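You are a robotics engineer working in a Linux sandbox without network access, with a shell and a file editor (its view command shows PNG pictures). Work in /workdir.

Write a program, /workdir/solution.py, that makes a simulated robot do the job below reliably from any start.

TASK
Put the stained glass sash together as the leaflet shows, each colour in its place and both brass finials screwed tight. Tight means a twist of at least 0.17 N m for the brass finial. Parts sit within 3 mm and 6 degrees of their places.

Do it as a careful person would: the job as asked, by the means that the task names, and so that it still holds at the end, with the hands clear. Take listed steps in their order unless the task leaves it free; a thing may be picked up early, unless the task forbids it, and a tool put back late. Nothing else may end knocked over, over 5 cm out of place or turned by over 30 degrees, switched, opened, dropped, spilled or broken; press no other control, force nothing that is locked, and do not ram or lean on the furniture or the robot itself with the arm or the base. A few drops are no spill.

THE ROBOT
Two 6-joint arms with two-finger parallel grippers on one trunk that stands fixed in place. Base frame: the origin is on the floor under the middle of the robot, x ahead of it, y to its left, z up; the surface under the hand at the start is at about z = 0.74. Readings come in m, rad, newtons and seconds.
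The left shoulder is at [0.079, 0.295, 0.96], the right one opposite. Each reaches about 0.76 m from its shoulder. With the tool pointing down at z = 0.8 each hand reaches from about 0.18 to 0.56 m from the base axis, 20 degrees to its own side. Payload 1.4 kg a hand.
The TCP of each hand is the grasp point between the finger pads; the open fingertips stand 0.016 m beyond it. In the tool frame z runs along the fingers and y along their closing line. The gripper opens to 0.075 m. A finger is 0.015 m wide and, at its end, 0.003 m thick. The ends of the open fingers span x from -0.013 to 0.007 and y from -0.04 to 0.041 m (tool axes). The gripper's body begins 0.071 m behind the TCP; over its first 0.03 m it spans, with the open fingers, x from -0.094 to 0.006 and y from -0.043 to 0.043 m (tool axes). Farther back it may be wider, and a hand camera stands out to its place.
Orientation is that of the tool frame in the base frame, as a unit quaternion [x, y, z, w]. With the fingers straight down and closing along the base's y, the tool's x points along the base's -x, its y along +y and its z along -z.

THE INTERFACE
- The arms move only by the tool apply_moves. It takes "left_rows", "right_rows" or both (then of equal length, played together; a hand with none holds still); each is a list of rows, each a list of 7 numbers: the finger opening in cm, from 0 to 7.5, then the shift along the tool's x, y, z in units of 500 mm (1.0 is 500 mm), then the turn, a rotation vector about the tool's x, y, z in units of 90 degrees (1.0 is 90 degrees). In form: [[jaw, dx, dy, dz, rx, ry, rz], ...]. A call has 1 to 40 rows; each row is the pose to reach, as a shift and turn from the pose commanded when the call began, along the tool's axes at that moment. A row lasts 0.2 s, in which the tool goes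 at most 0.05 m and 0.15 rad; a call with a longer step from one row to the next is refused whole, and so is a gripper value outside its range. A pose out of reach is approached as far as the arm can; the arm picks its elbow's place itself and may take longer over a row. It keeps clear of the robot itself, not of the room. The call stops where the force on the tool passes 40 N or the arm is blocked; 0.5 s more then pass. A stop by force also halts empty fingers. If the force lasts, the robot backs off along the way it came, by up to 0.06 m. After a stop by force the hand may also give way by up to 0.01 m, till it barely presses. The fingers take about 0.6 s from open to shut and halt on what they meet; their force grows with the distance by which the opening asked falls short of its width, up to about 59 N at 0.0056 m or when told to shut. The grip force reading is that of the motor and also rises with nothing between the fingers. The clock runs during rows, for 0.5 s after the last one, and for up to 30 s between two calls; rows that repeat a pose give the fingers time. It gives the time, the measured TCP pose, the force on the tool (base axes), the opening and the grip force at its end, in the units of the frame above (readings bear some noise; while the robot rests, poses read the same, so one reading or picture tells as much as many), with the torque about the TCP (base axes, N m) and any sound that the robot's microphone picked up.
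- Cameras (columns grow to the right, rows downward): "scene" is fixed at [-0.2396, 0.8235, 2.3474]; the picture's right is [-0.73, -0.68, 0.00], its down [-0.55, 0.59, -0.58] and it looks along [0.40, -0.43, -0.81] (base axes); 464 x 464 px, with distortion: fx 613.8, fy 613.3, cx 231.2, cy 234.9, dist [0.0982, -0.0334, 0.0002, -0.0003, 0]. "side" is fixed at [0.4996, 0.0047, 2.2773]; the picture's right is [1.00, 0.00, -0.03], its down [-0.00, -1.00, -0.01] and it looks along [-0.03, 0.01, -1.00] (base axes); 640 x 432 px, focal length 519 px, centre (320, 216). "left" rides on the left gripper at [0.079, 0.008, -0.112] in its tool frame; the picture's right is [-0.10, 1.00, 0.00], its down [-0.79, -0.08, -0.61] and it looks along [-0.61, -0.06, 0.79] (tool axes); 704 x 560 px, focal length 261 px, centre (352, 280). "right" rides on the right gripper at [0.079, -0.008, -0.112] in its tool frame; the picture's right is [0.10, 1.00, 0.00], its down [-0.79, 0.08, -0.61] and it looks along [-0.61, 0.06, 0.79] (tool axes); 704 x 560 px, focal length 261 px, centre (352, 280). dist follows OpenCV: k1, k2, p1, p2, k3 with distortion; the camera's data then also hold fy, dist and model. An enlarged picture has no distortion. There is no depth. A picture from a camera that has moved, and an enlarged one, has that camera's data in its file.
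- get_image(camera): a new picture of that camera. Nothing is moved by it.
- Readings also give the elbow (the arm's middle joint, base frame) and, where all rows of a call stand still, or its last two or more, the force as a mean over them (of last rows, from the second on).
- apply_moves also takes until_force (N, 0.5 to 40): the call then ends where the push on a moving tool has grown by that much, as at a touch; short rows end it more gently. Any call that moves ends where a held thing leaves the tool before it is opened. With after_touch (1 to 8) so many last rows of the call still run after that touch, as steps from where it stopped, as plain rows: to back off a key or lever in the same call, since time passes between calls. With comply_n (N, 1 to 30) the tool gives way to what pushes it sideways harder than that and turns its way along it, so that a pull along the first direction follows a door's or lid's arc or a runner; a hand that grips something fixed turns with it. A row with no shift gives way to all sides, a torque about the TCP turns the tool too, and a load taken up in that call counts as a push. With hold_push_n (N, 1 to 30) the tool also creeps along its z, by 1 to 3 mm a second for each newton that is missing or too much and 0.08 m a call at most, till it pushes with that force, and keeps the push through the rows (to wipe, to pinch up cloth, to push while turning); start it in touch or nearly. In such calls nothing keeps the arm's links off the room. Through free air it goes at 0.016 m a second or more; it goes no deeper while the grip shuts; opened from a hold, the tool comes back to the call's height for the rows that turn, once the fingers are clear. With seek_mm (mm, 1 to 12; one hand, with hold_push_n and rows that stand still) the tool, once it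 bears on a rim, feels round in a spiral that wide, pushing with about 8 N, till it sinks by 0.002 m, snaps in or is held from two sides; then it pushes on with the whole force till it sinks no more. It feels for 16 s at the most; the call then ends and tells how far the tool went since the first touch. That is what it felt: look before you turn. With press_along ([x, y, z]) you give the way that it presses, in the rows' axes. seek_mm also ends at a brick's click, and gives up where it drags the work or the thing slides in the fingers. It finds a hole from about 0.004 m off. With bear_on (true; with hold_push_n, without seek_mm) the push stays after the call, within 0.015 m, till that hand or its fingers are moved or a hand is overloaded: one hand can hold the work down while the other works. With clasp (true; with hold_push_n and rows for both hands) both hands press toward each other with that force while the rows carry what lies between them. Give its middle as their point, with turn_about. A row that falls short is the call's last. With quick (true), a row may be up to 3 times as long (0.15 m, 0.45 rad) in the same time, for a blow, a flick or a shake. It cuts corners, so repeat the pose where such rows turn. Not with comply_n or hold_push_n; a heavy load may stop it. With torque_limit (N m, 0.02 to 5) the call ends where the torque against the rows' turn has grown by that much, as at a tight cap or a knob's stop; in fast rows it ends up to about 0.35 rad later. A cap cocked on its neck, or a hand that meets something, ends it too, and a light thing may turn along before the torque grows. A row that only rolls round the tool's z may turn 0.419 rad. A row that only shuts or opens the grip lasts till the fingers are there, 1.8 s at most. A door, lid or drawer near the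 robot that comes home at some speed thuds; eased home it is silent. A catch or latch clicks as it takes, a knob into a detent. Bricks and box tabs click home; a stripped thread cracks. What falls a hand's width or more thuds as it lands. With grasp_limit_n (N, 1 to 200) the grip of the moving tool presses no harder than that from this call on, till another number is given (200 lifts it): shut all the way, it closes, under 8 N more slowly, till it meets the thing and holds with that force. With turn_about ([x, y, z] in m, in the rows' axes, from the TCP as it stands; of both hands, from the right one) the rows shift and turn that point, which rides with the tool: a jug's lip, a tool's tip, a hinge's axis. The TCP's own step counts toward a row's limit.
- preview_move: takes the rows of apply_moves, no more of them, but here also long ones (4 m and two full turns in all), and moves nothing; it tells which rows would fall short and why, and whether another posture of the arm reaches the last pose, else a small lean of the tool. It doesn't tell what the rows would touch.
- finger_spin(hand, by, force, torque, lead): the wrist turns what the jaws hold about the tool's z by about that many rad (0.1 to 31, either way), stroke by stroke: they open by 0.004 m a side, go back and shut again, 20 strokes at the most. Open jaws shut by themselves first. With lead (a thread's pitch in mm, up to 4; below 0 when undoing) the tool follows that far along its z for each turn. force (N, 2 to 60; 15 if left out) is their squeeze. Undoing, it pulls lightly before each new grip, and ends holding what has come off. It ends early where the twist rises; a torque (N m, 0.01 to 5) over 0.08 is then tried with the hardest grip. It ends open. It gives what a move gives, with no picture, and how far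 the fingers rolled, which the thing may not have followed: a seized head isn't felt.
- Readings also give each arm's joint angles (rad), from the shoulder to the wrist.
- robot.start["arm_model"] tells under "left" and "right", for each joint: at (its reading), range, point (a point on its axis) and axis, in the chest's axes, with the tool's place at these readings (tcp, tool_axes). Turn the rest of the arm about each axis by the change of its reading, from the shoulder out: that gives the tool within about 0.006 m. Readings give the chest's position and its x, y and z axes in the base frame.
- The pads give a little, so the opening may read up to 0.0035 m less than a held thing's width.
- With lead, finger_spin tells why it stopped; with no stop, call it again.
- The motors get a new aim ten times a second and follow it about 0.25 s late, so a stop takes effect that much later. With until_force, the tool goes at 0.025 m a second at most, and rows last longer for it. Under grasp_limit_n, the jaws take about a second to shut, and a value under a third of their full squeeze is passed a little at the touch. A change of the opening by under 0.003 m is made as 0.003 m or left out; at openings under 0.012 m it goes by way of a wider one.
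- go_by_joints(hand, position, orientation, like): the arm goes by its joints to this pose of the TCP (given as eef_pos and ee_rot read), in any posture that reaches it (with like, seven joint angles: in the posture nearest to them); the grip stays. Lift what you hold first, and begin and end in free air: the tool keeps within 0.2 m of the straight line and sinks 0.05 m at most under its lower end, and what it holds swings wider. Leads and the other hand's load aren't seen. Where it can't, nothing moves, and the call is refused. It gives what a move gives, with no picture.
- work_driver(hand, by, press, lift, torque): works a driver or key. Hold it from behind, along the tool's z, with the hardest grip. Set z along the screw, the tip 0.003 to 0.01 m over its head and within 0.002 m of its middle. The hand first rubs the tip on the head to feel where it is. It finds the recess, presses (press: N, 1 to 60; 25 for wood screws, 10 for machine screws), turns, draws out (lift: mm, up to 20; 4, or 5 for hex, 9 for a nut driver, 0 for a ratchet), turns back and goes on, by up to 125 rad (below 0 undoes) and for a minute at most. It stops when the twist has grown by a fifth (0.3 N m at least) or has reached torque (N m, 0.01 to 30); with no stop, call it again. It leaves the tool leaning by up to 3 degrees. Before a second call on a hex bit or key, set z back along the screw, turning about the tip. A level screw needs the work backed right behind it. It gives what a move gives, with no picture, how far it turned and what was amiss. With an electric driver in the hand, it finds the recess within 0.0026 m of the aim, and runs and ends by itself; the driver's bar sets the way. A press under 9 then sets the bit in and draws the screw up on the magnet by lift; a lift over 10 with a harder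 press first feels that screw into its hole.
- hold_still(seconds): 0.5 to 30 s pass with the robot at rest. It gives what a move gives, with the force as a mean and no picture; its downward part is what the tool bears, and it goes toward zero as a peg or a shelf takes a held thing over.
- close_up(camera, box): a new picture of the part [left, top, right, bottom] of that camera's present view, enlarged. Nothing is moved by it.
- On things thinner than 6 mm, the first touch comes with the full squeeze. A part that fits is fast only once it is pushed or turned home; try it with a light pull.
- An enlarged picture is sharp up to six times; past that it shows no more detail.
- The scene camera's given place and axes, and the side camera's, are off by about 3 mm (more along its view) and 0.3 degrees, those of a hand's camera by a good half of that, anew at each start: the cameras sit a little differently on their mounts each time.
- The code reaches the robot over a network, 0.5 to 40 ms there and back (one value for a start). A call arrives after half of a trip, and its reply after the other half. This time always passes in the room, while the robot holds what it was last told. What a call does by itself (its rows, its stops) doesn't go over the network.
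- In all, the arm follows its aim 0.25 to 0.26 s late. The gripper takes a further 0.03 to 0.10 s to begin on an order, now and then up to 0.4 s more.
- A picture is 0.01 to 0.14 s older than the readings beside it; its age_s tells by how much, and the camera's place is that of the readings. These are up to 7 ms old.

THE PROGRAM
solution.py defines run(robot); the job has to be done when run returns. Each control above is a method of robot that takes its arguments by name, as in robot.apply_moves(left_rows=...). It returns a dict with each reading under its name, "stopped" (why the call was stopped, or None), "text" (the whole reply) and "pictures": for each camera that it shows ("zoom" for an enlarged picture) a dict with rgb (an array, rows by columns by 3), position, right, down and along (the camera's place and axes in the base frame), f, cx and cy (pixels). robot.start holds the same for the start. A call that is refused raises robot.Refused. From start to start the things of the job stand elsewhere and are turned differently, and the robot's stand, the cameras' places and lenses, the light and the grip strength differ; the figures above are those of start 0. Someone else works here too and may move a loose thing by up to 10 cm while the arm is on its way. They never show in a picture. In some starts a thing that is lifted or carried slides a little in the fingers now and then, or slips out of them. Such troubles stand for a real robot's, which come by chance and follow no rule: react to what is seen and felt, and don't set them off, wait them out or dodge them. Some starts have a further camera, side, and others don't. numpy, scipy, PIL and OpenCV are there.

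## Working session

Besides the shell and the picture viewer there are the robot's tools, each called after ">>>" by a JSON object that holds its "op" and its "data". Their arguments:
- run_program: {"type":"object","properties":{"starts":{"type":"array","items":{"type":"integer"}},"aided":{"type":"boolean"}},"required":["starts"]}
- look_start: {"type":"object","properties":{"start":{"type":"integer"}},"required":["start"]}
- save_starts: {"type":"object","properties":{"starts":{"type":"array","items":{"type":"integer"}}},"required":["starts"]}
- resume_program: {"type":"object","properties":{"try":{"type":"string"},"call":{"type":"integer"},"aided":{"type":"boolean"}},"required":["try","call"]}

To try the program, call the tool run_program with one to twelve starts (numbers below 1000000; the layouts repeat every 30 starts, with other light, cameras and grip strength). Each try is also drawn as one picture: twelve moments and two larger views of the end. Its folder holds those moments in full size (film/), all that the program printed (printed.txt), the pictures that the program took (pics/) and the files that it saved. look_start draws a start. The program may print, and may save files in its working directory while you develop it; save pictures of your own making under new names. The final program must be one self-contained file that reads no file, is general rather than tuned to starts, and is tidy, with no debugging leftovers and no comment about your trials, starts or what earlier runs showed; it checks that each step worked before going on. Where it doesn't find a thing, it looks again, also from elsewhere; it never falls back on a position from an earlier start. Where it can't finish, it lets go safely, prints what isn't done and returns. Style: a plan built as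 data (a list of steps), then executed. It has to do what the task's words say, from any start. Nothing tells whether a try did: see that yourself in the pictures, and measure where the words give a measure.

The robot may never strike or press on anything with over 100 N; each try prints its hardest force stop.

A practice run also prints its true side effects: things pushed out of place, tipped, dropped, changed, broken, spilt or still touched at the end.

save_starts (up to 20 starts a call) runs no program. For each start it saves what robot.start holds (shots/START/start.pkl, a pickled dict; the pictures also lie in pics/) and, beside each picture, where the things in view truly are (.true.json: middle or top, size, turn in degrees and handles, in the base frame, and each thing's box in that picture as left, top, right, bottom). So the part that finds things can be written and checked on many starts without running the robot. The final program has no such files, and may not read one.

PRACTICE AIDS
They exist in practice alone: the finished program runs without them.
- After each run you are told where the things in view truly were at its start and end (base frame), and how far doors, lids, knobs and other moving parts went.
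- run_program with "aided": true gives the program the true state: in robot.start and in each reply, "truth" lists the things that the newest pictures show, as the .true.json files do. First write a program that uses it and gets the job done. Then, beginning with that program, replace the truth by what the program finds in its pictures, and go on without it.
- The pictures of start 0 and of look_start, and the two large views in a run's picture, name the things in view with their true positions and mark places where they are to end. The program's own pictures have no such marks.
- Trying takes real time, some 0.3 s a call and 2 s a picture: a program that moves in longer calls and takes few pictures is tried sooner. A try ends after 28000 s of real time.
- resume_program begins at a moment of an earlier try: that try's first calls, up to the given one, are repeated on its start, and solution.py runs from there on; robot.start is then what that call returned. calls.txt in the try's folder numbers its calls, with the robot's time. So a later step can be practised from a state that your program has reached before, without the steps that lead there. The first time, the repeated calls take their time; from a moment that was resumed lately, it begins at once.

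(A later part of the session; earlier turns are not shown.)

```bash
cd /workdir; wc -l src/*.py; cat src/a_geometry.py src/b_shapes.py src/c_model.py
```

```text
   157 src/a_geometry.py
   171 src/b_shapes.py
   243 src/c_model.py
   193 src/d_arm.py
   184 src/e_scene.py
   151 src/f_search.py
    98 src/g_grasps.py
   132 src/h_hands.py
   401 src/i_plan.py
   108 src/j_survey.py
   252 src/k_work.py
   192 src/l_main.py
  2282 total
"""Assembles the stained glass sash.

The program keeps a model of the table top, with the pose of every part, of both hands and of the cameras in one
Kalman filter. Pictures correct the model by fitting the parts' edges; all moves are planned in the model.
"""
import contextlib
import itertools
from collections import namedtuple

import cv2
import numpy as np
from scipy.linalg import block_diag
from scipy.sparse.csgraph import dijkstra
from scipy.spatial import ConvexHull
from scipy.spatial.distance import cdist
from scipy.spatial.transform import Rotation

# ---------------------------------------------------------------------------------------------------------------------
# Geometry. Lengths are in metres, angles in radians; a pose is a 4 x 4 matrix, a twist a shift and a rotation vector.

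MM, DEG = 0.001, np.pi / 180
X, Y, Z = np.eye(3)
TABLE_Z = 0.74


class Trouble(Exception):
    """A step did not work out."""


def unit(v):
    return v / np.maximum(np.linalg.norm(v, axis=-1, keepdims=True), 1e-12)


def skew(v):
    return np.array([[0, -v[2], v[1]], [v[2], 0, -v[0]], [-v[1], v[0], 0]])


def shift(v):
    """The pose (or poses) that only shifts by v."""
    v = np.asarray(v, float)
    T = np.zeros(v.shape[:-1] + (4, 4)) + np.eye(4)
    T[..., :3, 3] = v
    return T


def turn(axis, angle):
    """The pose (or poses) that only turns about a unit axis."""
    angle = np.asarray(angle, float)[..., None, None]
    K = np.zeros((4, 4))
    K[:3, :3] = skew(axis)
    return np.eye(4) + np.sin(angle) * K + (1 - np.cos(angle)) * (K @ K)


def pose(position, rotation):
    T = shift(position)
    T[:3, :3] = rotation.as_matrix()
    return T


def inverse(T):
    out = np.zeros_like(T)
    out[..., :3, :3] = np.swapaxes(T[..., :3, :3], -1, -2)
    out[..., :3, 3] = -np.einsum("...ji,...j->...i", T[..., :3, :3], T[..., :3, 3])
    out[..., 3, 3] = 1
    return out


def apply(T, points):
    """Points (n x 3) carried by a pose, or by each of many poses."""
    return np.asarray(points, float) @ np.swapaxes(T[..., :3, :3], -1, -2) + T[..., None, :3, 3]


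def as_pose(twist):
    return pose(twist[:3], Rotation.from_rotvec(twist[3:]))


def as_twist(T):
    return np.r_[T[:3, 3], Rotation.from_matrix(T[:3, :3]).as_rotvec()]


def adjoint(T):
    """Carries a twist from the axes of T to the outer axes."""
    R = T[:3, :3]
    return np.block([[R, skew(T[:3, 3]) @ R], [np.zeros((3, 3)), R]])


def between(A, B, count):
    """Poses on the straight way from A (left out) to B."""
    step = as_twist(inverse(A) @ B)
    return np.array([A @ as_pose(step * (k + 1) / count) for k in range(count)])


def grid(*axes):
    return np.array(list(itertools.product(*axes)), float)


# ---------------------------------------------------------------------------------------------------------------------
# Kinematics of the arms, for one set of joint angles or for many at once.

SIDE = {"left": 1.0, "right": -1.0}
JOINT_LOW = np.array([-2.583, -1.536, 0.035, -1.536, 0.035, -2.059])
JOINT_HIGH = np.array([3.019, 2.059, 3.054, 1.536, 3.107, 2.059])
JOINT_ZERO = np.array([0, 0, 0, 0, np.pi / 2, 0])
LINKS = np.array([[0.02, 0, 0], [0, 0, 0.264], [-0.06, 0, 0.245], [0, 0, 0.074], [0, 0, 0], [0.044, 0, 0.1663]])
ARM_MASSES = [(1, LINKS[1] / 2, 1.2), (2, LINKS[2] / 2, 1.0), (3, LINKS[3] / 2, 0.85), (5, [0, 0, 0.066], 0.6)]


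def arm_base(hand):
    return np.array([0.06, 0.3 * SIDE[hand], 0.96])


def joint_axes(hand):
    return np.array([-SIDE[hand] * Z, Y, Y, Y, -SIDE[hand] * X, -SIDE[hand] * Z])


def chain(hand, q):
    """The poses of the six links, each at its joint, and last that of the tool."""
    T, poses = shift(arm_base(hand)), []
    for j, axis in enumerate(joint_axes(hand)):
        poses.append(T @ turn(axis, q[..., j] - JOINT_ZERO[j]))
        T = poses[-1] @ shift(LINKS[j])
    return np.stack(poses + [T], axis=-3)


def joint_twists(hand, links):
    """The twist that a turn of each joint gives the tool (6 x 6, in base axes about the base's origin)."""
    axes = np.einsum("jab,jb->ja", links[:6, :3, :3], joint_axes(hand))
    return np.vstack([np.cross(links[:6, :3, 3], axes).T, axes.T])


def joints_for(hand, T):
    """The joint angles, elbow up, that put the tool at T; NaN where T is too far away."""
    side, R = SIDE[hand], T[..., :3, :3]
    wrist = T[..., :3, 3] - R @ LINKS[5] - arm_base(hand)
    heading = np.arctan2(wrist[..., 1], wrist[..., 0])
    R = turn(Z, -heading)[..., :3, :3] @ R
    pitch = np.arctan2(R[..., 0, 2], R[..., 2, 2]) % (2 * np.pi)
    lean = np.arcsin(np.clip(R[..., 1, 2], -1, 1))
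    roll = np.arctan2(R[..., 1, 0], R[..., 1, 1])
    out = np.hypot(wrist[..., 0], wrist[..., 1]) - LINKS[0, 0] - LINKS[3, 2] * np.sin(pitch)
    up = wrist[..., 2] - LINKS[3, 2] * np.cos(pitch)
    upper, fore = np.linalg.norm(LINKS[1:3], axis=1)
    cos = (out ** 2 + up ** 2 - upper ** 2 - fore ** 2) / (2 * upper * fore)
    bend = np.arccos(np.where(np.abs(cos) <= 1, cos, np.nan))
    shoulder = np.arctan2(out, up) - np.arctan2(fore * np.sin(bend), upper + fore * cos)
    elbow = bend + np.arctan2(-LINKS[2, 0], LINKS[2, 2])
    return np.stack([-side * heading, shoulder, elbow, pitch - shoulder - elbow, np.pi / 2 + side * lean, -side * roll], -1)


def gravity_load(hand, links, masses):
    """The torque at each joint from masses, each given as link, centre and kg."""
    axes = np.einsum("...jab,jb->...ja", links[..., :6, :3, :3], joint_axes(hand))
    load = np.zeros(axes.shape[:-1])
    for k, centre, mass in masses:
        lever = apply(links[..., k, :, :], [centre]) - links[..., :6, :3, 3]
        load += (np.arange(6) <= k) * np.sum(axes * np.cross(lever, -9.81 * mass * Z), axis=-1)
    return load


# ---------------------------------------------------------------------------------------------------------------------
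# The shapes of the parts. Their sizes are given in mm; each stands on its own origin, with its length along x.

TABLE, WOOD, BRASS, RED, GREEN, BLUE, YELLOW, PAPER, STEEL, HOLE, UNKNOWN = range(11)
COLOURS = np.array([[85, 115, 138], [155, 100, 58], [170, 130, 40], [170, 30, 30], [20, 125, 60], [30, 60, 160],
                    [205, 145, 15], [205, 195, 182], [140, 140, 140], [35, 22, 12], [0, 0, 0]], float)
GLASS = {"red": RED, "green": GREEN, "blue": BLUE, "yellow": YELLOW}
RAIL_TOP, STILE_TOP, STUD_TOP, STUD_X, MORTISE_X, BAY_X, RACK_PITCH = 26, 163, 195, 136, 43.7, 87.4, 60


class Solids:
    """A union of convex solids, each given by its corners."""

    def __init__(self, clouds):
        self.hulls = [ConvexHull(cloud) for cloud in clouds]
        planes = [np.unique(np.round(hull.equations, 7) + 0.0, axis=0) for hull in self.hulls]
        self.planes, self.firsts = np.vstack(planes), np.cumsum([0] + [len(p) for p in planes[:-1]])

    def distance(self, points):
        """How far each point lies outside, at least; below zero it lies inside."""
        heights = points @ self.planes[:, :3].T + self.planes[:, 3]
        return np.maximum.reduceat(heights, self.firsts, axis=1).min(axis=1)

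    def hits(self, origin, rays):
        """Where each ray first enters, as a multiple of the ray; infinite where it misses."""
        slope = rays @ self.planes[:, :3].T
        t = -(self.planes[:, :3] @ origin + self.planes[:, 3]) / np.where(np.abs(slope) < 1e-12, 1e-12, slope)
        enter = np.maximum.reduceat(np.where(slope <= -1e-12, t, -np.inf), self.firsts, axis=1)
        leave = np.minimum.reduceat(np.where(slope > -1e-12, t, np.inf), self.firsts, axis=1)
        return np.where((enter < leave) & (leave > 0), enter, np.inf).min(axis=1)

    def edges(self):
        """Each edge as its two ends, the normals of its two faces and the number of its solid."""
        for k, hull in enumerate(self.hulls):
            for face, (corners, beside) in enumerate(zip(hull.simplices, hull.neighbors)):
                for opposite, other in enumerate(beside):
                    n1, n2 = hull.equations[[face, other], :3]
                    if other > face and n1 @ n2 < 0.99999:
                        yield (*hull.points[np.delete(corners, opposite)], n1, n2, k)


def along(a, b, spacing):
    count = max(1, int(np.linalg.norm(b - a) / spacing))
    return a + (np.arange(count)[:, None] + 0.5) / count * (b - a)


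class Shape(Solids):
    """A part: its solids, a rough hull to keep clear of, and points along the edges that can show in a picture."""

    def __init__(self, material, solids, steel=(), holes=(), doubt=0.08, spacing=1.5):
        clouds = [np.asarray(cloud) * MM for cloud in (*solids, *steel)]
        super().__init__(clouds)
        self.material, self.doubt, self.spacing = material, doubt * MM, spacing * MM
        self.rough = Solids([cloud if len(cloud) <= 8 else bounding_box(cloud) for cloud in clouds])
        self.box = bounding_box(np.vstack(clouds))
        self.centre, self.radius = self.box.mean(axis=0), np.linalg.norm(np.ptp(self.box, axis=0)) / 2
        inner = np.random.default_rng(0).uniform(self.box[0], self.box[-1], (4000, 3))
        self.inner = inner[self.distance(inner) < 0][:int(30 + 400 * self.radius)]
        self.skin = np.vstack([[a, *along(a, b, 8 * MM), b] for a, b, *_ in self.rough.edges()])
        self.skin = self.skin[np.unique(np.round(self.skin / (3 * MM)), axis=0, return_index=True)[1]]
        edges = [(a, b, n1, n2, material if k < len(solids) else STEEL) for a, b, n1, n2, k in self.edges()]
        for rim in holes:
            edges += [(a, b, Z, np.cross(Z, unit(b - a)), HOLE) for a, b in zip(rim * MM, np.roll(rim, -1, axis=0) * MM)]
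        rows = np.array([[*point, *unit(b - a), *n1, *n2, kind, number] for number, (a, b, n1, n2, kind) in enumerate(edges)
                         for point in along(a, b, self.spacing)])
        rows = rows[(rows[:, 12] == HOLE) | self.is_crease(rows[:, :3], rows[:, 3:6], rows[:, 6:9])]
        self.points, self.tangents, self.normals1, self.normals2 = (rows[:, i:i + 3] for i in (0, 3, 6, 9))
        self.materials, self.edge_numbers = rows[:, 12:].astype(int).T
        self.rounded = np.sum(self.normals1 * self.normals2, axis=1) > 0.85

    def is_crease(self, points, tangents, normals):
        """Tells the true edges from those that lie inside the part, or flat in one of its faces."""
        across = np.cross(tangents, normals)
        inside = sum(self.distance(points + 0.2 * MM * (np.cos(a) * normals + np.sin(a) * across)) < 0
                     for a in (np.arange(32) + 0.5) * np.pi / 16)
        return (inside != 16) & (inside < 29)


def bounding_box(points):
    return grid(*zip(points.min(axis=0), points.max(axis=0)))


def span(width, middle=0.0):
    return middle - width / 2, middle + width / 2


def lathe(profile, x=0.0, sides=16):
    return np.array([[x + r * np.cos(a), r * np.sin(a), z] for r, z in profile for a in np.arange(sides) * 2 * np.pi / sides])


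def prism(xs, section):
    return np.array([[x, y, z] for x in xs for y, z in section])


def slab(length, width, height, radius):
    """A board with rounded edges."""
    ball = lathe([(radius * np.cos(a), radius * np.sin(a)) for a in np.arange(-90, 91, 30) * DEG], sides=8)
    return np.vstack([ball + c for c in grid(span(length - 2 * radius), span(width - 2 * radius), (radius, height - radius))])


def cheeks(xs, foot, top):
    """The two walls of a groove for the glass, with its wider mouth at the top."""
    return [prism(xs, [(s * 2.5, foot), (s * 12, foot), (s * 12, top), (s * 4.5, top), (s * 2.5, top - 3.3)]) for s in (-1, 1)]


def make_shapes():
    frame = [slab(326, 70, 8, 3.5), grid(span(306), span(40), (8, RAIL_TOP))]
    upright = [grid(span(10), span(16), (0, 17)), grid(span(10), span(24), (17, 154)),
               lathe([(4.3, 154), (4.3, 159), (1.6, 164)])]
    cross_bar = [grid(span(65.7), span(6.7), (3.3, 10.7)), grid(span(76), span(4), span(7.2, 7))]
    rack = [slab(90, 170, 6, 2.9)]
    for s in (-1, 1):
        frame += [grid((s * 126.1, s * 148), span(24), (RAIL_TOP, STILE_TOP)), *cheeks((s * 121.1, s * 126.1), RAIL_TOP, STILE_TOP)]
        upright += cheeks((s * 5, s * 10), 17, 154)
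        cross_bar.append(prism(span(65.7), [(s * y, z) for y, z in ((10, 0), (10, 14), (4.7, 14), (3.35, 10.7), (3.35, 3.3), (4.7, 0))]))
        rack += [grid(span(89.6), span(7.1, k * RACK_PITCH + s * 6.35), (6, 19.5)) for k in (-1, 0, 1)]
    studs = [lathe([(3, STILE_TOP), (3, STUD_TOP - 1), (2, STUD_TOP)], s * STUD_X, 12) for s in (-1, 1)]
    mortises = [grid(span(10.4, s * MORTISE_X), span(16.5), [RAIL_TOP])[[0, 2, 3, 1]] for s in (-1, 1)]
    bores = [lathe([(r, 20)], s * x) for s in (-1, 1) for r, x in ((3.5, STUD_X), (4.5, MORTISE_X))]
    finial = [lathe([(12.5, 0), (12.5, 14.4)], sides=24), lathe([(12.4, 14.4), (9.7, 20.8), (3.75, 25.6)], sides=24),
              lathe([(3.75, 25.6), (1, 32)], sides=12)]
    leaflet = [prism(span(420), [(0, 0), (3, 0), (148, 274), (151, 274)]), grid(span(420), (0, 200), (0, 2))]
    return {"frame": Shape(WOOD, frame, studs, mortises), "upright": Shape(WOOD, upright), "cross bar": Shape(WOOD, cross_bar),
            "head rail": Shape(WOOD, [grid(span(306), span(30), (0, 20))], holes=bores),
            "finial": Shape(BRASS, finial, doubt=0.2), "rack": Shape(WOOD, rack, spacing=3),
            "block": Shape(WOOD, [grid(span(60), span(130), (0, 23))], doubt=0.3, spacing=3),
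            "leaflet": Shape(PAPER, leaflet, spacing=20),
            **{name + " pane": Shape(glass, [grid(span(76), span(4), (0, 64))]) for name, glass in GLASS.items()}}


SHAPES = make_shapes()

# The robot as balls (x, y, z, radius). A finger is a wedge: straight on the camera's side, slanted on the other.
FINGER_Z = [-58, -51, -46, -37, -21, 0, 16]
FINGER_BACK, FINGER_THICKNESS, FINGER_FRONT = [-97, -97, -80, -60, -40, -19, -5], [38, 36, 32, 26, 18, 10, 3], 8


def finger_balls():
    balls = []
    for z in (14.5, 11, 7, 2, -4, -12, -21, -31, -42):
        radius, back = np.interp(z, FINGER_Z, FINGER_THICKNESS) / 2, np.interp(z, FINGER_Z, FINGER_BACK)
        xs = np.linspace(back + 1.3 * radius, FINGER_FRONT - radius, int((FINGER_FRONT - back) / radius / 1.3))
        balls += [[x, radius, z, radius] for x in xs]
    for z in np.arange(10, -52, -5):
        balls += [[np.interp(z, FINGER_Z, FINGER_BACK) + 2, 1.5, z, 1.5], [FINGER_FRONT - 1.5, 1.5, z, 1.5]]
    return np.array(balls + [[x, y, -58, 9] for x in np.linspace(-92, 0, 7) for y in (9, 29)]) * MM


FINGER_BALLS = finger_balls()
HAND_BALLS = np.vstack([grid(np.linspace(-88, -3, 5), (-31, -10, 10, 31), [-75], [16]), grid([-44], [0], (-110, -140), [36]),
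                        [[-80, 0, -100, 20]]]) * MM
CAMERA_BALLS = np.vstack([grid(np.arange(-5, 70, 14), [0], [-122], [9]), [[88, 0, -122, 23]]]) * MM
ARM_BALLS = {1: grid([0], [0], np.linspace(53, 264, 5), [50]) * MM,
             2: np.vstack([[-30, 0, 0, 45], grid([-60], [0], np.linspace(30, 245, 7), [38])]) * MM,
             3: np.array([[0, 0, 37, 40], [0, 0, 74, 40], [-45, 0, 40, 30], [-70, 0, 72, 45], [-76, 0, 98, 27]]) * MM}
SHUT_HAND = np.vstack([FINGER_BALLS, FINGER_BALLS * [1, -1, 1, 1], HAND_BALLS, CAMERA_BALLS])
SPREAD = np.outer(np.sign(SHUT_HAND[:, 1]) * (np.arange(len(SHUT_HAND)) < 2 * len(FINGER_BALLS)), [0, 0.5, 0, 0])
COARSE = np.flatnonzero((SHUT_HAND[:, 3] > 8 * MM) | (SHUT_HAND[:, 2] > 0.012))


def hand_balls(opening):
    """The balls of a hand in the tool's axes, for one opening or for many."""
    return SHUT_HAND + np.multiply.outer(opening, SPREAD)


def arm_balls(links):
    """The centres and radii of the balls that make up an arm without its hand."""
    centres = [apply(links[..., k, :, :], balls[:, :3]) for k, balls in ARM_BALLS.items()]
    return np.concatenate(centres, axis=-2), np.concatenate([balls[:, 3] for balls in ARM_BALLS.values()])


# ---------------------------------------------------------------------------------------------------------------------
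# The model: bodies whose poses hang on each other, and the filter that holds the corrections to these poses.

class Filter:
    def __init__(self):
        self.mean, self.covariance = np.zeros(0), np.zeros((0, 0))

    def extend(self, sigma):
        """Adds unknowns with these standard deviations and gives their places."""
        size, more = len(self.mean), len(sigma)
        self.mean, self.covariance = np.pad(self.mean, (0, more)), np.pad(self.covariance, (0, more))
        self.fade(slice(size, size + more), 0, np.diag(np.square(sigma)))
        return slice(size, size + more)

    def fade(self, places, keep, noise):
        """Keeps that share of some unknowns, and adds noise to them."""
        self.mean[places] *= keep
        self.covariance[places] *= keep
        self.covariance[:, places] *= keep
        self.covariance[places, places] += noise


def doubt(shifts, turns):
    """The standard deviations of a twist, from mm and degrees."""
    return np.r_[np.broadcast_to(shifts, 3) * MM, np.broadcast_to(turns, 3) * DEG]


class Body:
    """A part or a camera. Its pose is held relative to what carries it: the table (None), another body or a hand."""

    def __init__(self, filter_, kind, carrier, local, sigma):
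        self.filter, self.kind, self.carrier, self.local, self.places = filter_, kind, carrier, local, filter_.extend(sigma)

    def __str__(self):
        return self.kind

    @property
    def shape(self):
        return SHAPES[self.kind]

    def relative(self):
        return self.local @ as_pose(self.filter.mean[self.places])

    def pose(self):
        return self.carrier.pose() @ self.relative() if self.carrier else self.relative()

    def centre(self):
        return apply(self.pose(), [self.shape.centre])[0]

    def jacobian(self):
        """The twist of the body for a change of each unknown."""
        J = self.carrier.jacobian() if self.carrier else np.zeros((6, len(self.filter.mean)))
        J[:, self.places] += adjoint(self.carrier.pose() @ self.local if self.carrier else self.local)
        return J

    def put(self, carrier, local, sigma):
        """Starts afresh from a new pose."""
        self.carrier, self.local = carrier, local
        self.filter.fade(self.places, 0, np.diag(np.square(sigma)))

    def loosen(self, sigma, pivot=None):
        """Allows that the body has moved, by a twist about its centre or about a pose given in its axes."""
        spread = adjoint(as_pose(self.filter.mean[self.places]) @ (shift(self.shape.centre) if pivot is None else pivot)) * sigma
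        self.filter.fade(self.places, 1, spread @ spread.T)

    def rides_on(self, other):
        return self is other or isinstance(self.carrier, Body) and self.carrier.rides_on(other)


def table_doubt(T, slide, yaw):
    """The doubt, in its own axes, of a body that rests on the table."""
    vertical = np.abs(T[2, :3]) > 0.7
    return doubt(np.where(vertical, 0.02, slide), np.where(vertical, yaw, 0.01))


# ---------------------------------------------------------------------------------------------------------------------
# Seeing: the edges of the bodies are looked for near where the model has them, from coarse to fine.

SEEN_WELL, SEEN_AT_ALL, FINEST = 0.24, 0.15, 0.8


class View:
    def __init__(self, picture, camera):
        self.camera, self.f, self.rgb = camera, picture["f"], np.ascontiguousarray(picture["rgb"])
        self.middle, self.size = np.array([picture["cx"], picture["cy"]]) - 0.5, np.array(self.rgb.shape[1::-1])

    def project(self, points):
        """Pixels and depths of points of the room."""
        local = apply(inverse(self.camera.pose()), points)
        return local[..., :2] / np.maximum(local[..., 2:], 1e-3) * self.f + self.middle, local[..., 2]

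    def shows(self, pixels, depths):
        return (depths > 0.03) & np.all((pixels > 4) & (pixels < self.size - 5), axis=-1)

    def rays(self, pixels):
        return np.column_stack([(pixels - self.middle) / self.f, np.ones(len(pixels))]) @ self.camera.pose()[:3, :3].T


class Camera(Body):
    def __init__(self, filter_, name, arm, picture, sigma):
        T = pose(picture["position"], Rotation.from_matrix(np.column_stack([picture[k] for k in ("right", "down", "along")])))
        super().__init__(filter_, name, arm, inverse(chain(name, arm.q)[6]) @ T if arm else T, sigma)
        self.whole, self.table_colour = View(picture, self), None


def ball_hits(origin, rays, balls):
    """Where each ray first meets one of the balls, as a multiple of the ray."""
    centres, length = balls[:, :3] - origin, np.linalg.norm(rays, axis=1, keepdims=True)
    ahead = rays @ centres.T / length
    inside = balls[:, 3] ** 2 - np.sum(centres ** 2, axis=1) + ahead ** 2
    return np.where((inside > 0) & (ahead > 0), ahead - np.sqrt(np.abs(inside)), np.inf).min(axis=1) / length[:, 0]


class Outline:
    """The edges of one body that one view should show, and the changes of colour found across them."""

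    def __init__(self, view, body, scene, plain):
        self.view, self.body = view, body
        shape, T, C = body.shape, body.pose(), view.camera.pose()
        points = apply(T, shape.points)
        pixels, depths = view.project(points)
        sight = shape.points - apply(inverse(T), [C[:3, 3]])
        front1, front2 = (np.sum(normals * sight, axis=1) < 0 for normals in (shape.normals1, shape.normals2))
        chosen = np.flatnonzero(view.shows(pixels, depths) & np.where(shape.rounded, front1 != front2, front1 | front2))
        if len(chosen):
            pitch = shape.spacing * view.f / np.median(depths[chosen])
            chosen = chosen[::max(1, int(4 / pitch), len(chosen) // 900)]
        rays = points[chosen] - C[:3, 3]
        chosen = chosen[scene.cast(view.camera, rays)[0] > 1 - 0.7 * MM / np.linalg.norm(rays, axis=1)]
        tangents = view.project(points[chosen] + 0.1 * MM * shape.tangents[chosen] @ T[:3, :3].T)[0] - pixels[chosen]
        usable = np.linalg.norm(tangents, axis=1) * depths[chosen] / view.f > 0.03 * MM
        normals = unit(tangents) @ [[0, 1], [-1, 0]]
        before, after = (scene.cast(view.camera, view.rays(pixels[chosen] + s * normals))[1] for s in (-2, 2))
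        change = COLOURS[after] - COLOURS[before]
        change -= change.mean(axis=1, keepdims=True)
        signed = (np.linalg.norm(change, axis=1) > 35) & (before != UNKNOWN) & (after != UNKNOWN) & (shape.materials[chosen] < STEEL)
        hole = shape.materials[chosen] == HOLE
        inward = view.project(points[chosen] + 0.1 * MM * shape.normals2[chosen] @ T[:3, :3].T)[0] - pixels[chosen]
        change[hole] = np.sign(np.sum(inward * normals, axis=1))[hole, None] * (COLOURS[HOLE] - COLOURS[WOOD])
        signed |= hole
        usable &= signed | plain
        chosen, self.normals, self.change, self.signed = (a[usable] for a in (chosen, normals, unit(change), signed))
        self.pixels, self.scale = pixels[chosen], view.f / depths[chosen]
        self.edges = np.unique(shape.edge_numbers[chosen], return_inverse=True)[1]
        slope = -np.sum(self.normals * (self.pixels - view.middle), axis=1) / view.f
        push = np.column_stack([self.normals, slope]) * self.scale[:, None] @ C[:3, :3].T @ T[:3, :3]
        self.rows = np.hstack([push, np.cross(shape.points[chosen], push)])
        self.jacobian = adjoint(inverse(T)) @ (body.jacobian() - view.camera.jacobian())

    def spread(self):
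        """By how many pixels the edges may lie off."""
        covariance = self.jacobian @ self.body.filter.covariance @ self.jacobian.T
        return np.sqrt(np.percentile(np.sum(self.rows @ covariance * self.rows, axis=1), 80))

    def probe(self, sigma):
        """Finds the three strongest changes of colour across each edge point."""
        steps = np.arange(-int(2 * sigma) - 4, int(2 * sigma) + 5)
        profile = 0.0
        for aside in (-2, 0, 2):
            at = (self.pixels + aside * self.normals @ [[0, 1], [-1, 0]])[:, None] + steps[:, None] * self.normals[:, None]
            profile += cv2.remap(self.view.rgb, at.astype(np.float32), None, cv2.INTER_LINEAR, None, cv2.BORDER_REPLICATE) / 3
        slope = profile[:, 2:] - profile[:, :-2]
        score = np.where(self.signed[:, None], np.einsum("nsc,nc->ns", slope, self.change), np.linalg.norm(slope, axis=2) / 2)
        a, b, c = score[:, :-2], score[:, 1:-1], score[:, 2:]
        offsets = steps[2:-2] + np.clip((a - c) / np.minimum(a - 2 * b + c, -1e-6) / 2, -0.5, 0.5)
        strengths = np.where((b > a) & (b >= c) & (b > 3), b * b / (b * b + 144), 0)
        best = np.argsort(-strengths, axis=1)[:, :3]
        self.offsets, self.strengths = np.take_along_axis(offsets, best, 1), np.take_along_axis(strengths, best, 1)
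        self.sigma = sigma

    def evidence(self, twist):
        """What the edges near a twist of the body say of it, as information matrix and vector; each edge may be biased."""
        likely = self.strengths * np.exp(-((self.offsets - (self.rows @ twist)[:, None]) / self.sigma) ** 2 / 2)
        total = likely.sum(axis=1)
        offsets, self.weights = np.sum(likely * self.offsets, axis=1) / (total + 1e-9), total / (total + 0.3)
        weights = self.weights / self.sigma ** 2 / 2
        table = np.column_stack([self.rows, offsets])
        sums = np.stack([np.bincount(self.edges, weights * column) for column in table.T], axis=1)
        bias = (self.body.shape.doubt * self.scale.mean()) ** 2 + (0.3 * self.sigma) ** 2
        joint = table.T * weights @ table - sums.T / (np.bincount(self.edges, weights) + 1 / bias) @ sums
        return joint[:6, :6], joint[:6, 6]

    def coverage(self):
        """How well the edges that were found, and all of them, fix each direction; those between colours count the most."""
        ways = unit(self.rows[:, :3])
        weighted = ways.T * np.where(self.signed, 1, 0.2)
        return np.array([weighted * self.weights @ ways, weighted @ ways])


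def support(coverage):
    """The share of the edges that were found, in the direction for which it is least."""
    found, expected = coverage
    floor = (0.01 * np.trace(expected) + 2) * np.eye(3)
    return np.linalg.eigvals(np.linalg.solve(expected + floor, found + floor * np.trace(found) / np.trace(expected))).real.min()


def certainty(supports, body):
    """From 1 on, a body counts as seen. Brass mirrors the wood and the fingers near it, and so shows fewer edges there."""
    return supports.get(body, 0) / (SEEN_AT_ALL if body.kind == "finial" and body.carrier else SEEN_WELL)


def fit(scene, views, bodies, within=np.inf):
    """Corrects the model by the edges of these bodies in these views; tells for each body in sight how well it fits."""
    state, prior = scene.filter, scene.filter.mean.copy()
    sigmas = {}
    for view, body in itertools.product(views, [body for body in bodies if body.kind != "leaflet"]):
        outline = Outline(view, body, scene, True)
        if len(outline.rows) >= 12:
            sigmas[view, body] = np.clip(min(1.3 * outline.spread(), within * outline.scale.mean()), 2 * FINEST, 30)
    supports = {}
    while sigmas:
        outlines = [Outline(view, body, scene, sigma < 4) for (view, body), sigma in sigmas.items()]
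        outlines = [outline for outline in outlines if len(outline.rows) >= 8]
        for outline in outlines:
            outline.probe(sigmas[outline.view, outline.body])
        last = max(sigmas.values()) <= FINEST
        twists = [np.zeros(6)] * len(outlines)
        start = state.mean.copy()
        for round_ in range(6):
            found = [outline.evidence(twist) for outline, twist in zip(outlines, twists)]
            if last and round_ == 4:
                supports = {body: support(sum(outline.coverage() for outline in outlines if outline.body is body))
                            for body in {outline.body for outline in outlines}}
                found = [pair for pair, outline in zip(found, outlines) if supports[outline.body] > SEEN_AT_ALL]
                outlines = [outline for outline in outlines if supports[outline.body] > SEEN_AT_ALL]
            if not outlines:
                state.mean, gain = prior.copy(), None
                break
            H = np.vstack([outline.jacobian for outline in outlines])
            A, b = block_diag(*[matrix for matrix, _ in found]), np.concatenate([vector for _, vector in found])
            HP = H @ state.covariance
            gain = np.linalg.solve(np.eye(len(b)) + HP @ H.T @ A, HP).T
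            state.mean = prior + gain @ (b - A @ H @ (prior - start))
            twists = (H @ (state.mean - start)).reshape(-1, 6)
        if last:
            if gain is not None:
                covariance = state.covariance - gain @ A @ HP
                state.covariance = (covariance + covariance.T) / 2
            break
        sigmas = {pair: max(FINEST, 0.5 * sigma) for pair, sigma in sigmas.items()}
    return supports
```

```bash
cd /workdir; cat src/d_arm.py src/e_scene.py
```

```text
# ---------------------------------------------------------------------------------------------------------------------
# An arm. Its true pose differs from the readings by joint offsets, sag and play, all of which the filter learns, and its
# joints trail their aim by their friction, which each move allows for.

FRICTION = np.array([3.5, 11, 8, 6.5, 7.5, 7]) / 1000
SMALLEST_STEP = np.array([0.4, 4, 3, 3, 4, 4]) / 1000
PLAY = np.array([2.4, 0, 0, 0, 1.3, 1]) / 1000
SAG = np.array([0, 1.5, 2, 10, 10, 10]) / 1000
ARM_DOUBT = np.r_[[0.03] * 6, SAG * 0.6, PLAY * 0.5, [8 * MM, 3 * MM, 3 * MM], doubt(3, 0.5)]
DRIFT_DOUBT = doubt(1.2, 0.3)
JOINT_MARGIN = np.array([0.05, 0.05, 0.32, 0.03, 0.3, 0.05])
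STIFFNESS = np.array([80, 80, 80, 40, 12, 12])
OPEN = 0.075


class Stopped(Trouble):
    """A move ended before its time."""


def strides(hand, path):
    """The length of each step of a path of joint angles, with a turn of 3 rad counting as a metre."""
    tools = chain(hand, path)[:, 6]
    steps = inverse(tools[:-1]) @ tools[1:]
    turns = np.maximum(Rotation.from_matrix(steps[:, :3, :3]).magnitude(), np.abs(np.diff(path, axis=0)).max(axis=1))
    return np.maximum(np.linalg.norm(steps[:, :3, 3], axis=1), turns / 3) + 1e-9


class Arm:
    def __init__(self, robot, filter_, hand):
        self.robot, self.filter, self.hand, self.other, self.remembered, self.burden = robot, filter_, hand, None, {}, []
        self.places, self.drift = filter_.extend(ARM_DOUBT), filter_.extend(DRIFT_DOUBT)
        self.q, self.slack = np.delete(robot.start[hand + "_joint angles"], 2), np.zeros(6)
        self.read(robot.start)
        self.aim, self.jaw, self.lags, self.astray = self.q, OPEN, np.array([-FRICTION, FRICTION]), True
        self.camera = Camera(filter_, hand, self, robot.start["pictures"][hand], doubt(1.3, 0.2))

    def __str__(self):
        return self.hand + " hand"

    def read(self, reply):
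        """Takes the joint angles from a reply, refined by the tool's position, which is given more finely."""
        q = np.delete(reply[self.hand + "_joint angles"], 2)
        links = chain(self.hand, q)
        J = (adjoint(shift(-links[6, :3, 3])) @ joint_twists(self.hand, links))[:3]
        q += J.T @ np.linalg.solve(J @ J.T + 0.02 * np.eye(3), reply[self.hand + "_eef_pos"] - links[6, :3, 3])
        keep = np.exp(-np.linalg.norm(q - self.q) / 0.4)
        self.filter.fade(self.drift, keep, (1 - keep ** 2) * np.diag(DRIFT_DOUBT ** 2))
        self.slack = np.clip(self.slack + (q - self.q) / np.maximum(PLAY, 1e-6), -1, 1)
        self.q, self.width, self.reply = q, reply[self.hand + "_grip_width"], reply

    def call(self, control, **arguments):
        """Calls a control of the robot and reads both arms, as the idle one creeps, too."""
        try:
            reply = getattr(self.robot, control)(**arguments)
        except self.robot.Refused as refusal:
            raise Trouble(f"a move of the {self} was refused: {refusal}") from refusal
        self.read(reply)
        self.other.read(reply)
        return reply

    def errors(self, q):
        """What has to be added to read joint angles, and the errors of the base's and of the tool's pose."""
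        offset, sag, play, base, tool = np.split(self.filter.mean[self.places], [6, 12, 18, 21])
        joints = offset + (SAG + sag) * gravity_load(self.hand, chain(self.hand, q), ARM_MASSES + self.burden) - (PLAY + play) * self.slack
        return joints, shift(base), as_pose(tool + self.filter.mean[self.drift])

    def links(self, q):
        joints, base, tool = self.errors(q)
        links = base @ chain(self.hand, q + joints)
        links[..., 6, :, :] = links[..., 6, :, :] @ tool
        return links

    def present(self):
        """The true poses of the links as the arm stands."""
        key = self.q.tobytes() + self.filter.mean[self.places.start:self.drift.stop].tobytes()
        if key not in self.remembered:
            self.remembered = {key: self.links(self.q)}
        return self.remembered[key]

    def pose(self):
        return self.present()[6]

    def jacobian(self):
        """It is taken at the read angles, so that a second look from the same place seems to tell nothing new."""
        links = chain(self.hand, self.q)
        tool, joints = adjoint(links[6]), joint_twists(self.hand, links)
        J = np.zeros((6, len(self.filter.mean)))
        load = gravity_load(self.hand, links, ARM_MASSES + self.burden)
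        J[:, self.places] = np.hstack([joints, joints * load, -joints * self.slack, np.eye(6, 3), tool])
        J[:, self.drift] = tool
        return J

    def mistrust(self):
        """Allows that the arm's errors are somewhat other than learnt so far."""
        self.filter.fade(self.places, 1, np.diag(np.square(0.25 * ARM_DOUBT)))
        self.filter.fade(self.drift, 1, np.diag(np.square(3 * DRIFT_DOUBT)))

    def solve(self, T, margin=1.0):
        """The read joint angles at which the tool truly is at T; NaN where the arm can't get there."""
        _, base, tool = self.errors(self.q)
        q = joints_for(self.hand, inverse(base) @ T @ inverse(tool))
        reached = ~np.isnan(q).any(axis=-1)
        q[reached] -= self.errors(q[reached])[0]
        inside = np.all((q > JOINT_LOW + margin * JOINT_MARGIN) & (q < JOINT_HIGH - margin * JOINT_MARGIN), axis=-1)
        return np.where(inside[..., None], q, np.nan)

    def balls(self, q=None, which=COARSE):
        """The balls that make up the arm as it stands, or in another posture."""
        hand, links = hand_balls(self.width)[which], self.present() if q is None else self.links(q)
        return np.vstack([np.column_stack([apply(links[6], hand[:, :3]), hand[:, 3]]), np.column_stack(arm_balls(links))])

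    def send(self, aims, **options):
        """Moves the aim through these joint angles, a row for each."""
        starts = np.vstack([self.aim, aims[:-1]])
        counts = np.ceil(strides(self.hand, np.vstack([self.aim, aims])) / (0.14 if options.get("quick") else 0.047)).astype(int)
        aims = np.vstack([np.linspace(start, aim, count + 1)[1:] for start, aim, count in zip(starts, aims, counts)])
        for part in np.array_split(aims, (len(aims) + 39) // 40):
            steps = inverse(chain(self.hand, self.aim)[6]) @ chain(self.hand, part)[:, 6]
            rows = [[100 * self.jaw, *(as_twist(step) / np.repeat([0.5, np.pi / 2], 3)).tolist()] for step in steps]
            self.call("apply_moves", **{self.hand + "_rows": rows}, **options)
            self.aim = part[-1]
            if self.reply["stopped"] or "out of reach" in self.reply["text"]:
                self.aim, self.astray = self.q, True
                raise Stopped(f"the {self} was stopped: {self.reply['stopped'] or 'out of reach'}")

    def resume(self):
        """After a stop the aim isn't known exactly; a move by the joints, in free air, sets it anew."""
        T = chain(self.hand, self.q)[6]
        aim = self.q
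        with contextlib.suppress(Trouble):
            self.call("go_by_joints", hand=self.hand, position=T[:3, 3].tolist(), like=np.insert(self.q, 2, 0).tolist(),
                      orientation=Rotation.from_matrix(T[:3, :3]).as_quat().tolist())
            self.aim, self.astray = aim, False

    def follow(self, path, pace, learn=True, **options):
        """Goes along a path of joint angles from where the arm is, by about pace a row at the most."""
        path = np.vstack([self.q, path])
        effort = np.r_[0, np.cumsum(strides(self.hand, path))]
        count = int(np.ceil(effort[-1] / pace)) + 2 * (effort[-1] > 2 * pace)
        speeds = np.minimum(1, np.minimum(np.arange(count) + 1, count - np.arange(count)) / 2.5)
        stations = np.column_stack([np.interp(np.cumsum(speeds) / speeds.sum() * effort[-1], effort, joint) for joint in path.T])
        droop = gravity_load(self.hand, chain(self.hand, stations), self.burden) / STIFFNESS
        start, lag, aims = self.q, self.aim - self.q + droop[0], stations - droop
        for aim, step in zip(aims, np.diff(stations, axis=0, prepend=[start])):
            lag = np.clip(lag + 8 * step, *self.lags)
            aim += lag
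        self.send(np.clip(aims, JOINT_LOW + 0.005, JOINT_HIGH - 0.005), **options)
        if learn:
            way = stations[-1] - stations[max(0, count - 4)] if count > 3 else stations[-1] - start
            asked = np.array([way < -SMALLEST_STEP, way > SMALLEST_STEP])
            self.lags += asked * 0.4 * np.clip(self.aim - self.q + droop[-1] - self.lags, -FRICTION, FRICTION)
            self.lags = self.lags.mean(axis=0) + np.outer([-1, 1], np.maximum(np.diff(self.lags, axis=0)[0] / 2, 0.5 * FRICTION))

    def trace(self, tools, pace, learn=True, **options):
        """Goes through poses of the tool."""
        path = self.solve(tools, margin=0.2)
        if np.isnan(path[-1]).any():
            raise Trouble(f"the {self} can't reach that far")
        self.follow(path[~np.isnan(path).any(axis=1)], pace, learn, **options)

    def glide(self, T, pace=0.012, learn=True):
        """Goes in a straight line."""
        self.trace(between(self.pose(), T, 12), pace, learn)

    def steer(self, T, point=(0, 0, 0), yaw_weight=0.04, pace=0.004, learn=True):
        """Takes a short step to T. Joints that would have too little to do stay; the others keep the point over its place."""
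        here, there = apply(self.pose(), [point])[0], apply(T, [point])[0]
        weights = np.array([1, 1, 0.15, 0.04, 0.04, yaw_weight])
        error = weights * np.r_[there - here, as_twist(T @ inverse(self.pose()))[3:]]
        J = weights[:, None] * (adjoint(shift(-here)) @ joint_twists(self.hand, self.present()))
        free = np.ones(6, bool)
        for _ in range(3):
            step = np.linalg.solve((J * free).T @ (J * free) + 1e-5 * np.eye(6), (J * free).T @ error)
            free &= (np.abs(step) > SMALLEST_STEP) & (self.q + step > JOINT_LOW + FRICTION) & (self.q + step < JOINT_HIGH - FRICTION)
        if free.any():
            self.follow([self.q + free * (step + PLAY * (np.sign(step) - self.slack))], pace, learn)

    def press(self, force, point):
        """Pushes with a force at a point of the tool, for a moment, and lets the tool go where it is pushed."""
        at = apply(self.pose(), [point])[0]
        torques = (adjoint(shift(-at)) @ joint_twists(self.hand, self.present()))[:3].T @ force
        rest = self.q - gravity_load(self.hand, self.present(), self.burden) / STIFFNESS + self.lags.mean(axis=0)
        self.send(rest + np.outer([0.5, 1, 1], torques / STIFFNESS))

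    def miss(self, T, point=(0, 0, 0)):
        """The way that a point of the tool still has to go."""
        return apply(T, [point])[0] - apply(self.pose(), [point])[0]

    def grip(self, opening, force=200):
        self.jaw = min(opening, OPEN)
        self.send(self.aim[None], grasp_limit_n=force)


# ---------------------------------------------------------------------------------------------------------------------
# The scene: what stands where, what a ray meets, and how far a hand stays from it all.

FAR, ARMS_APART = 0.03, 0.045
ROBOT_BODY = Solids([grid((-0.25, 0.187), (-0.415, 0.415), (0, 0.925)), grid((-0.2, 0.03), span(0.16), (0.9, 2)),
                     *[grid(span(0.12, 0.06), span(0.12, 0.3 * side), (0.9, 1.02)) for side in SIDE.values()]])


class NoWay(Trouble):
    """No free path was found."""


class Scene:
    def __init__(self, robot):
        self.filter, self.bodies, self.table = Filter(), [], None
        self.arms = [Arm(robot, self.filter, hand) for hand in SIDE]
        self.arms[0].other, self.arms[1].other = self.arms[::-1]

    def add(self, kind, carrier, local, sigma):
        self.bodies.append(Body(self.filter, kind, carrier, local, sigma))
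        return self.bodies[-1]

    def save(self):
        return self.filter.mean.copy(), self.filter.covariance.copy(), [(body, body.carrier, body.local) for body in self.bodies]

    def restore(self, saved):
        self.filter.mean, self.filter.covariance, self.bodies = saved[0].copy(), saved[1].copy(), [body for body, _, _ in saved[2]]
        for body, carrier, local in saved[2]:
            body.carrier, body.local = carrier, local

    def all(self, kind):
        return [body for body in self.bodies if body.kind == kind]

    def held(self, arm):
        return next((body for body in self.bodies if body.carrier is arm), None)

    def poses(self, without=()):
        """Where the bodies stand, leaving out some of them with all that they carry."""
        return {body: body.pose() for body in self.bodies if not any(body.rides_on(other) for other in without)}

    def inside_table(self, points):
        """How far within the table's rim points lie."""
        if self.table is None:
            return np.ones(points.shape[:-1])
        return -(points[..., :2] @ self.table[:, :2].T + self.table[:, 2]).max(axis=-1)

    def cast(self, camera, rays):
        """How far each ray from a camera gets, as a multiple of the ray, and the material that it meets."""
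        origin = camera.pose()[:3, 3]
        nearest = (TABLE_Z - 2 * MM - origin[2]) / np.minimum(rays[:, 2], -1e-6)
        material = np.where(self.inside_table(origin + nearest[:, None] * rays) > 0, TABLE, UNKNOWN)
        if not len(rays):
            return nearest, material
        for body, T in self.poses().items():
            ball = np.r_[apply(T, [body.shape.centre])[0], body.shape.radius]
            near = np.flatnonzero((ball_hits(origin, rays, ball[None]) < nearest) | (np.linalg.norm(ball[:3] - origin) < ball[3]))
            if len(near):
                t = body.shape.hits(apply(inverse(T), [origin])[0], rays[near] @ T[:3, :3])
                material[near[t < nearest[near]]] = body.shape.material
                nearest[near] = np.minimum(nearest[near], t)
        for arm in self.arms:
            balls = arm.balls(which=slice(None))
            balls[:, 3] += 1.5 * MM if arm.camera is camera else 3 * MM
            t = ball_hits(origin, rays, balls[np.linalg.norm(balls[:, :3] - origin, axis=1) > balls[:, 3] + 0.02])
            material[t < nearest] = UNKNOWN
            nearest = np.minimum(nearest, t)
        return nearest, material


def gaps(points, radii, standing):
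    """For each set of balls (sets x balls x 3), the least gap to the standing bodies; FAR at the most."""
    least = np.full(len(points), FAR)
    radii = np.broadcast_to(radii, points.shape[:2])
    low = np.nonzero(points[..., 2] - radii < max([apply(T, b.shape.box)[:, 2].max() for b, T in standing.items()], default=0) + FAR)
    sets, points, radii = low[0], points[low], radii[low]
    for body, T in standing.items():
        box = apply(T, body.shape.box)
        near = np.flatnonzero(np.abs(points[:, 1] - box[:, 1].mean()) < np.ptp(box[:, 1]) / 2 + radii + FAR)
        near = near[np.all(np.abs(points[near] - box.mean(axis=0)) < np.ptp(box, axis=0) / 2 + radii[near, None] + FAR, axis=1)]
        if len(near):
            np.minimum.at(least, sets[near], body.shape.rough.distance(apply(inverse(T), points[near])) - radii[near])
    return least


def hand_gaps(arm, q, opening, standing, table_allowance=0.0):
    """For each posture, the least gap between the arm and the bodies, the table or the robot's own body."""
    links = arm.links(q)
    centres, radii = arm_balls(links)
    points, radii = np.concatenate([apply(links[:, 6], hand_balls(opening)[..., :3]), centres], axis=1), np.r_[SHUT_HAND[:, 3], radii]
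    own = ROBOT_BODY.distance(points[:, COARSE].reshape(-1, 3)).reshape(len(q), -1) - radii[COARSE]
    table = points[..., 2] - radii - TABLE_Z + table_allowance
    return np.min([gaps(points, radii, standing), own.min(axis=1), table.min(axis=1)], axis=0)


def arm_gaps(arm, q, balls, load=np.zeros((0, 3))):
    """For each posture, the least gap between the arm with its load and the balls of the other arm."""
    links, hand = arm.links(q), np.vstack([hand_balls(arm.width)[COARSE], np.pad(load[::6], ((0, 0), (0, 1)), constant_values=0.01)])
    centres, radii = arm_balls(links)
    points, radii = np.concatenate([apply(links[:, 6], hand[:, :3]), centres], axis=1), np.r_[hand[:, 3], radii]
    nearest = (cdist(points.reshape(-1, 3), balls[:, :3]) - balls[:, 3]).min(axis=1)
    return (nearest.reshape(len(q), -1) - radii).min(axis=1)


def load_points(scene, body):
    """Points on a body and on all that it carries, in its own axes."""
    back = inverse(body.pose())
    return np.vstack([apply(back @ other.pose(), other.shape.skin) for other in scene.bodies if other.rides_on(body)])


def way_out(tools):
    """The direction in which a hand leaves a grasp: between straight up and straight back."""
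    return unit(Z - tools[..., :3, 2])


def shortest_route(nodes, checked, is_open):
    """The shortest route from the first node to the second; a leg is checked only once a route takes it."""
    lengths = cdist(nodes, nodes) + 0.1
    for _ in range(80):
        for leg, free in checked.items():
            lengths[leg] = lengths[leg[::-1]] = lengths[leg] if free else 0
        before = dijkstra(lengths, indices=1, return_predecessors=True)[1]
        if before[0] < 0:
            break
        route = [0]
        while route[-1] != 1:
            route.append(before[route[-1]])
        for leg in zip(route, route[1:]):
            if leg not in checked:
                checked[leg] = is_open(*nodes[list(leg)])
            if not checked[leg]:
                break
        else:
            return nodes[route]
    return None


def find_path(scene, arm, goal):
    """A path of joint angles to the goal that keeps a margin from everything, or as much of it as its ends do."""
    held, balls, random = scene.held(arm), arm.other.balls(), np.random.default_rng(0)
    standing = scene.poses([held] if held else [])
    load = apply(held.relative(), load_points(scene, held)) if held else np.zeros((0, 3))

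    def room(q):
        least = np.minimum(hand_gaps(arm, q, arm.width, standing), arm_gaps(arm, q, balls, load) - ARMS_APART + 0.012)
        if held:
            points = apply(arm.links(q)[:, 6], load)
            own = ROBOT_BODY.distance(points.reshape(-1, 3)).reshape(len(q), -1).min(axis=1)
            least = np.min([least, gaps(points, 0, standing), own, points[..., 2].min(axis=1) - TABLE_Z], axis=0)
        return least

    def line(a, b):
        return np.linspace(a, b, int(np.abs(b - a) @ [30, 30, 25, 18, 18, 10]) + 2)[1:]

    def is_free(q):
        needed = np.min([room_there + 0.06 * np.linalg.norm(q - end, axis=1) for end, room_there in ends], axis=0)
        return room(q) > np.minimum(margin, needed)

    def scatter(middles, spread):
        samples = middles + spread * random.normal(size=middles.shape) * [0.7, 0.7, 0.7, 0.7, 0.5, 0.7]
        return np.clip(samples, JOINT_LOW + JOINT_MARGIN, JOINT_HIGH - JOINT_MARGIN)

    def climb(q):
        for spread in np.linspace(0.04, 0.16, 9):
            near = scatter(np.tile(q, (30, 1)), spread)
            q = near[np.argmax(8 * room(near) + arm.links(near)[:, 6, 2, 3])]
            yield q

    nodes = np.array([arm.q, goal])
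    ends, tools = list(zip(nodes, room(nodes) - 2 * MM)), arm.links(nodes)[:, 6]
    more = np.vstack([arm.solve(shift(length * way) @ tools) for length in (0.03, 0.06, 0.12) for way in (Z, way_out(tools))])
    for margin in (0.02, 0.012, 0.006):
        checked = {}
        for spread in (0.15, 0.3, 0.5):
            more = more[~np.isnan(more).any(axis=1)]
            nodes = np.vstack([nodes, more[is_free(more)] if len(more) else more])
            route = shortest_route(nodes, checked, lambda a, b: is_free(line(a, b)).all())
            if route is not None:
                return np.vstack([line(a, b) for a, b in zip(route, route[1:])])
            middles = arm.q + random.uniform(size=(30, 1)) * (goal - arm.q) - spread * np.array([0, 1, 0.3, 0, 0, 0])
            more = np.vstack([*climb(arm.q), *climb(goal), scatter(middles, spread)])
        nodes = nodes[:2]
    raise NoWay(f"the {arm} finds no free way")
```

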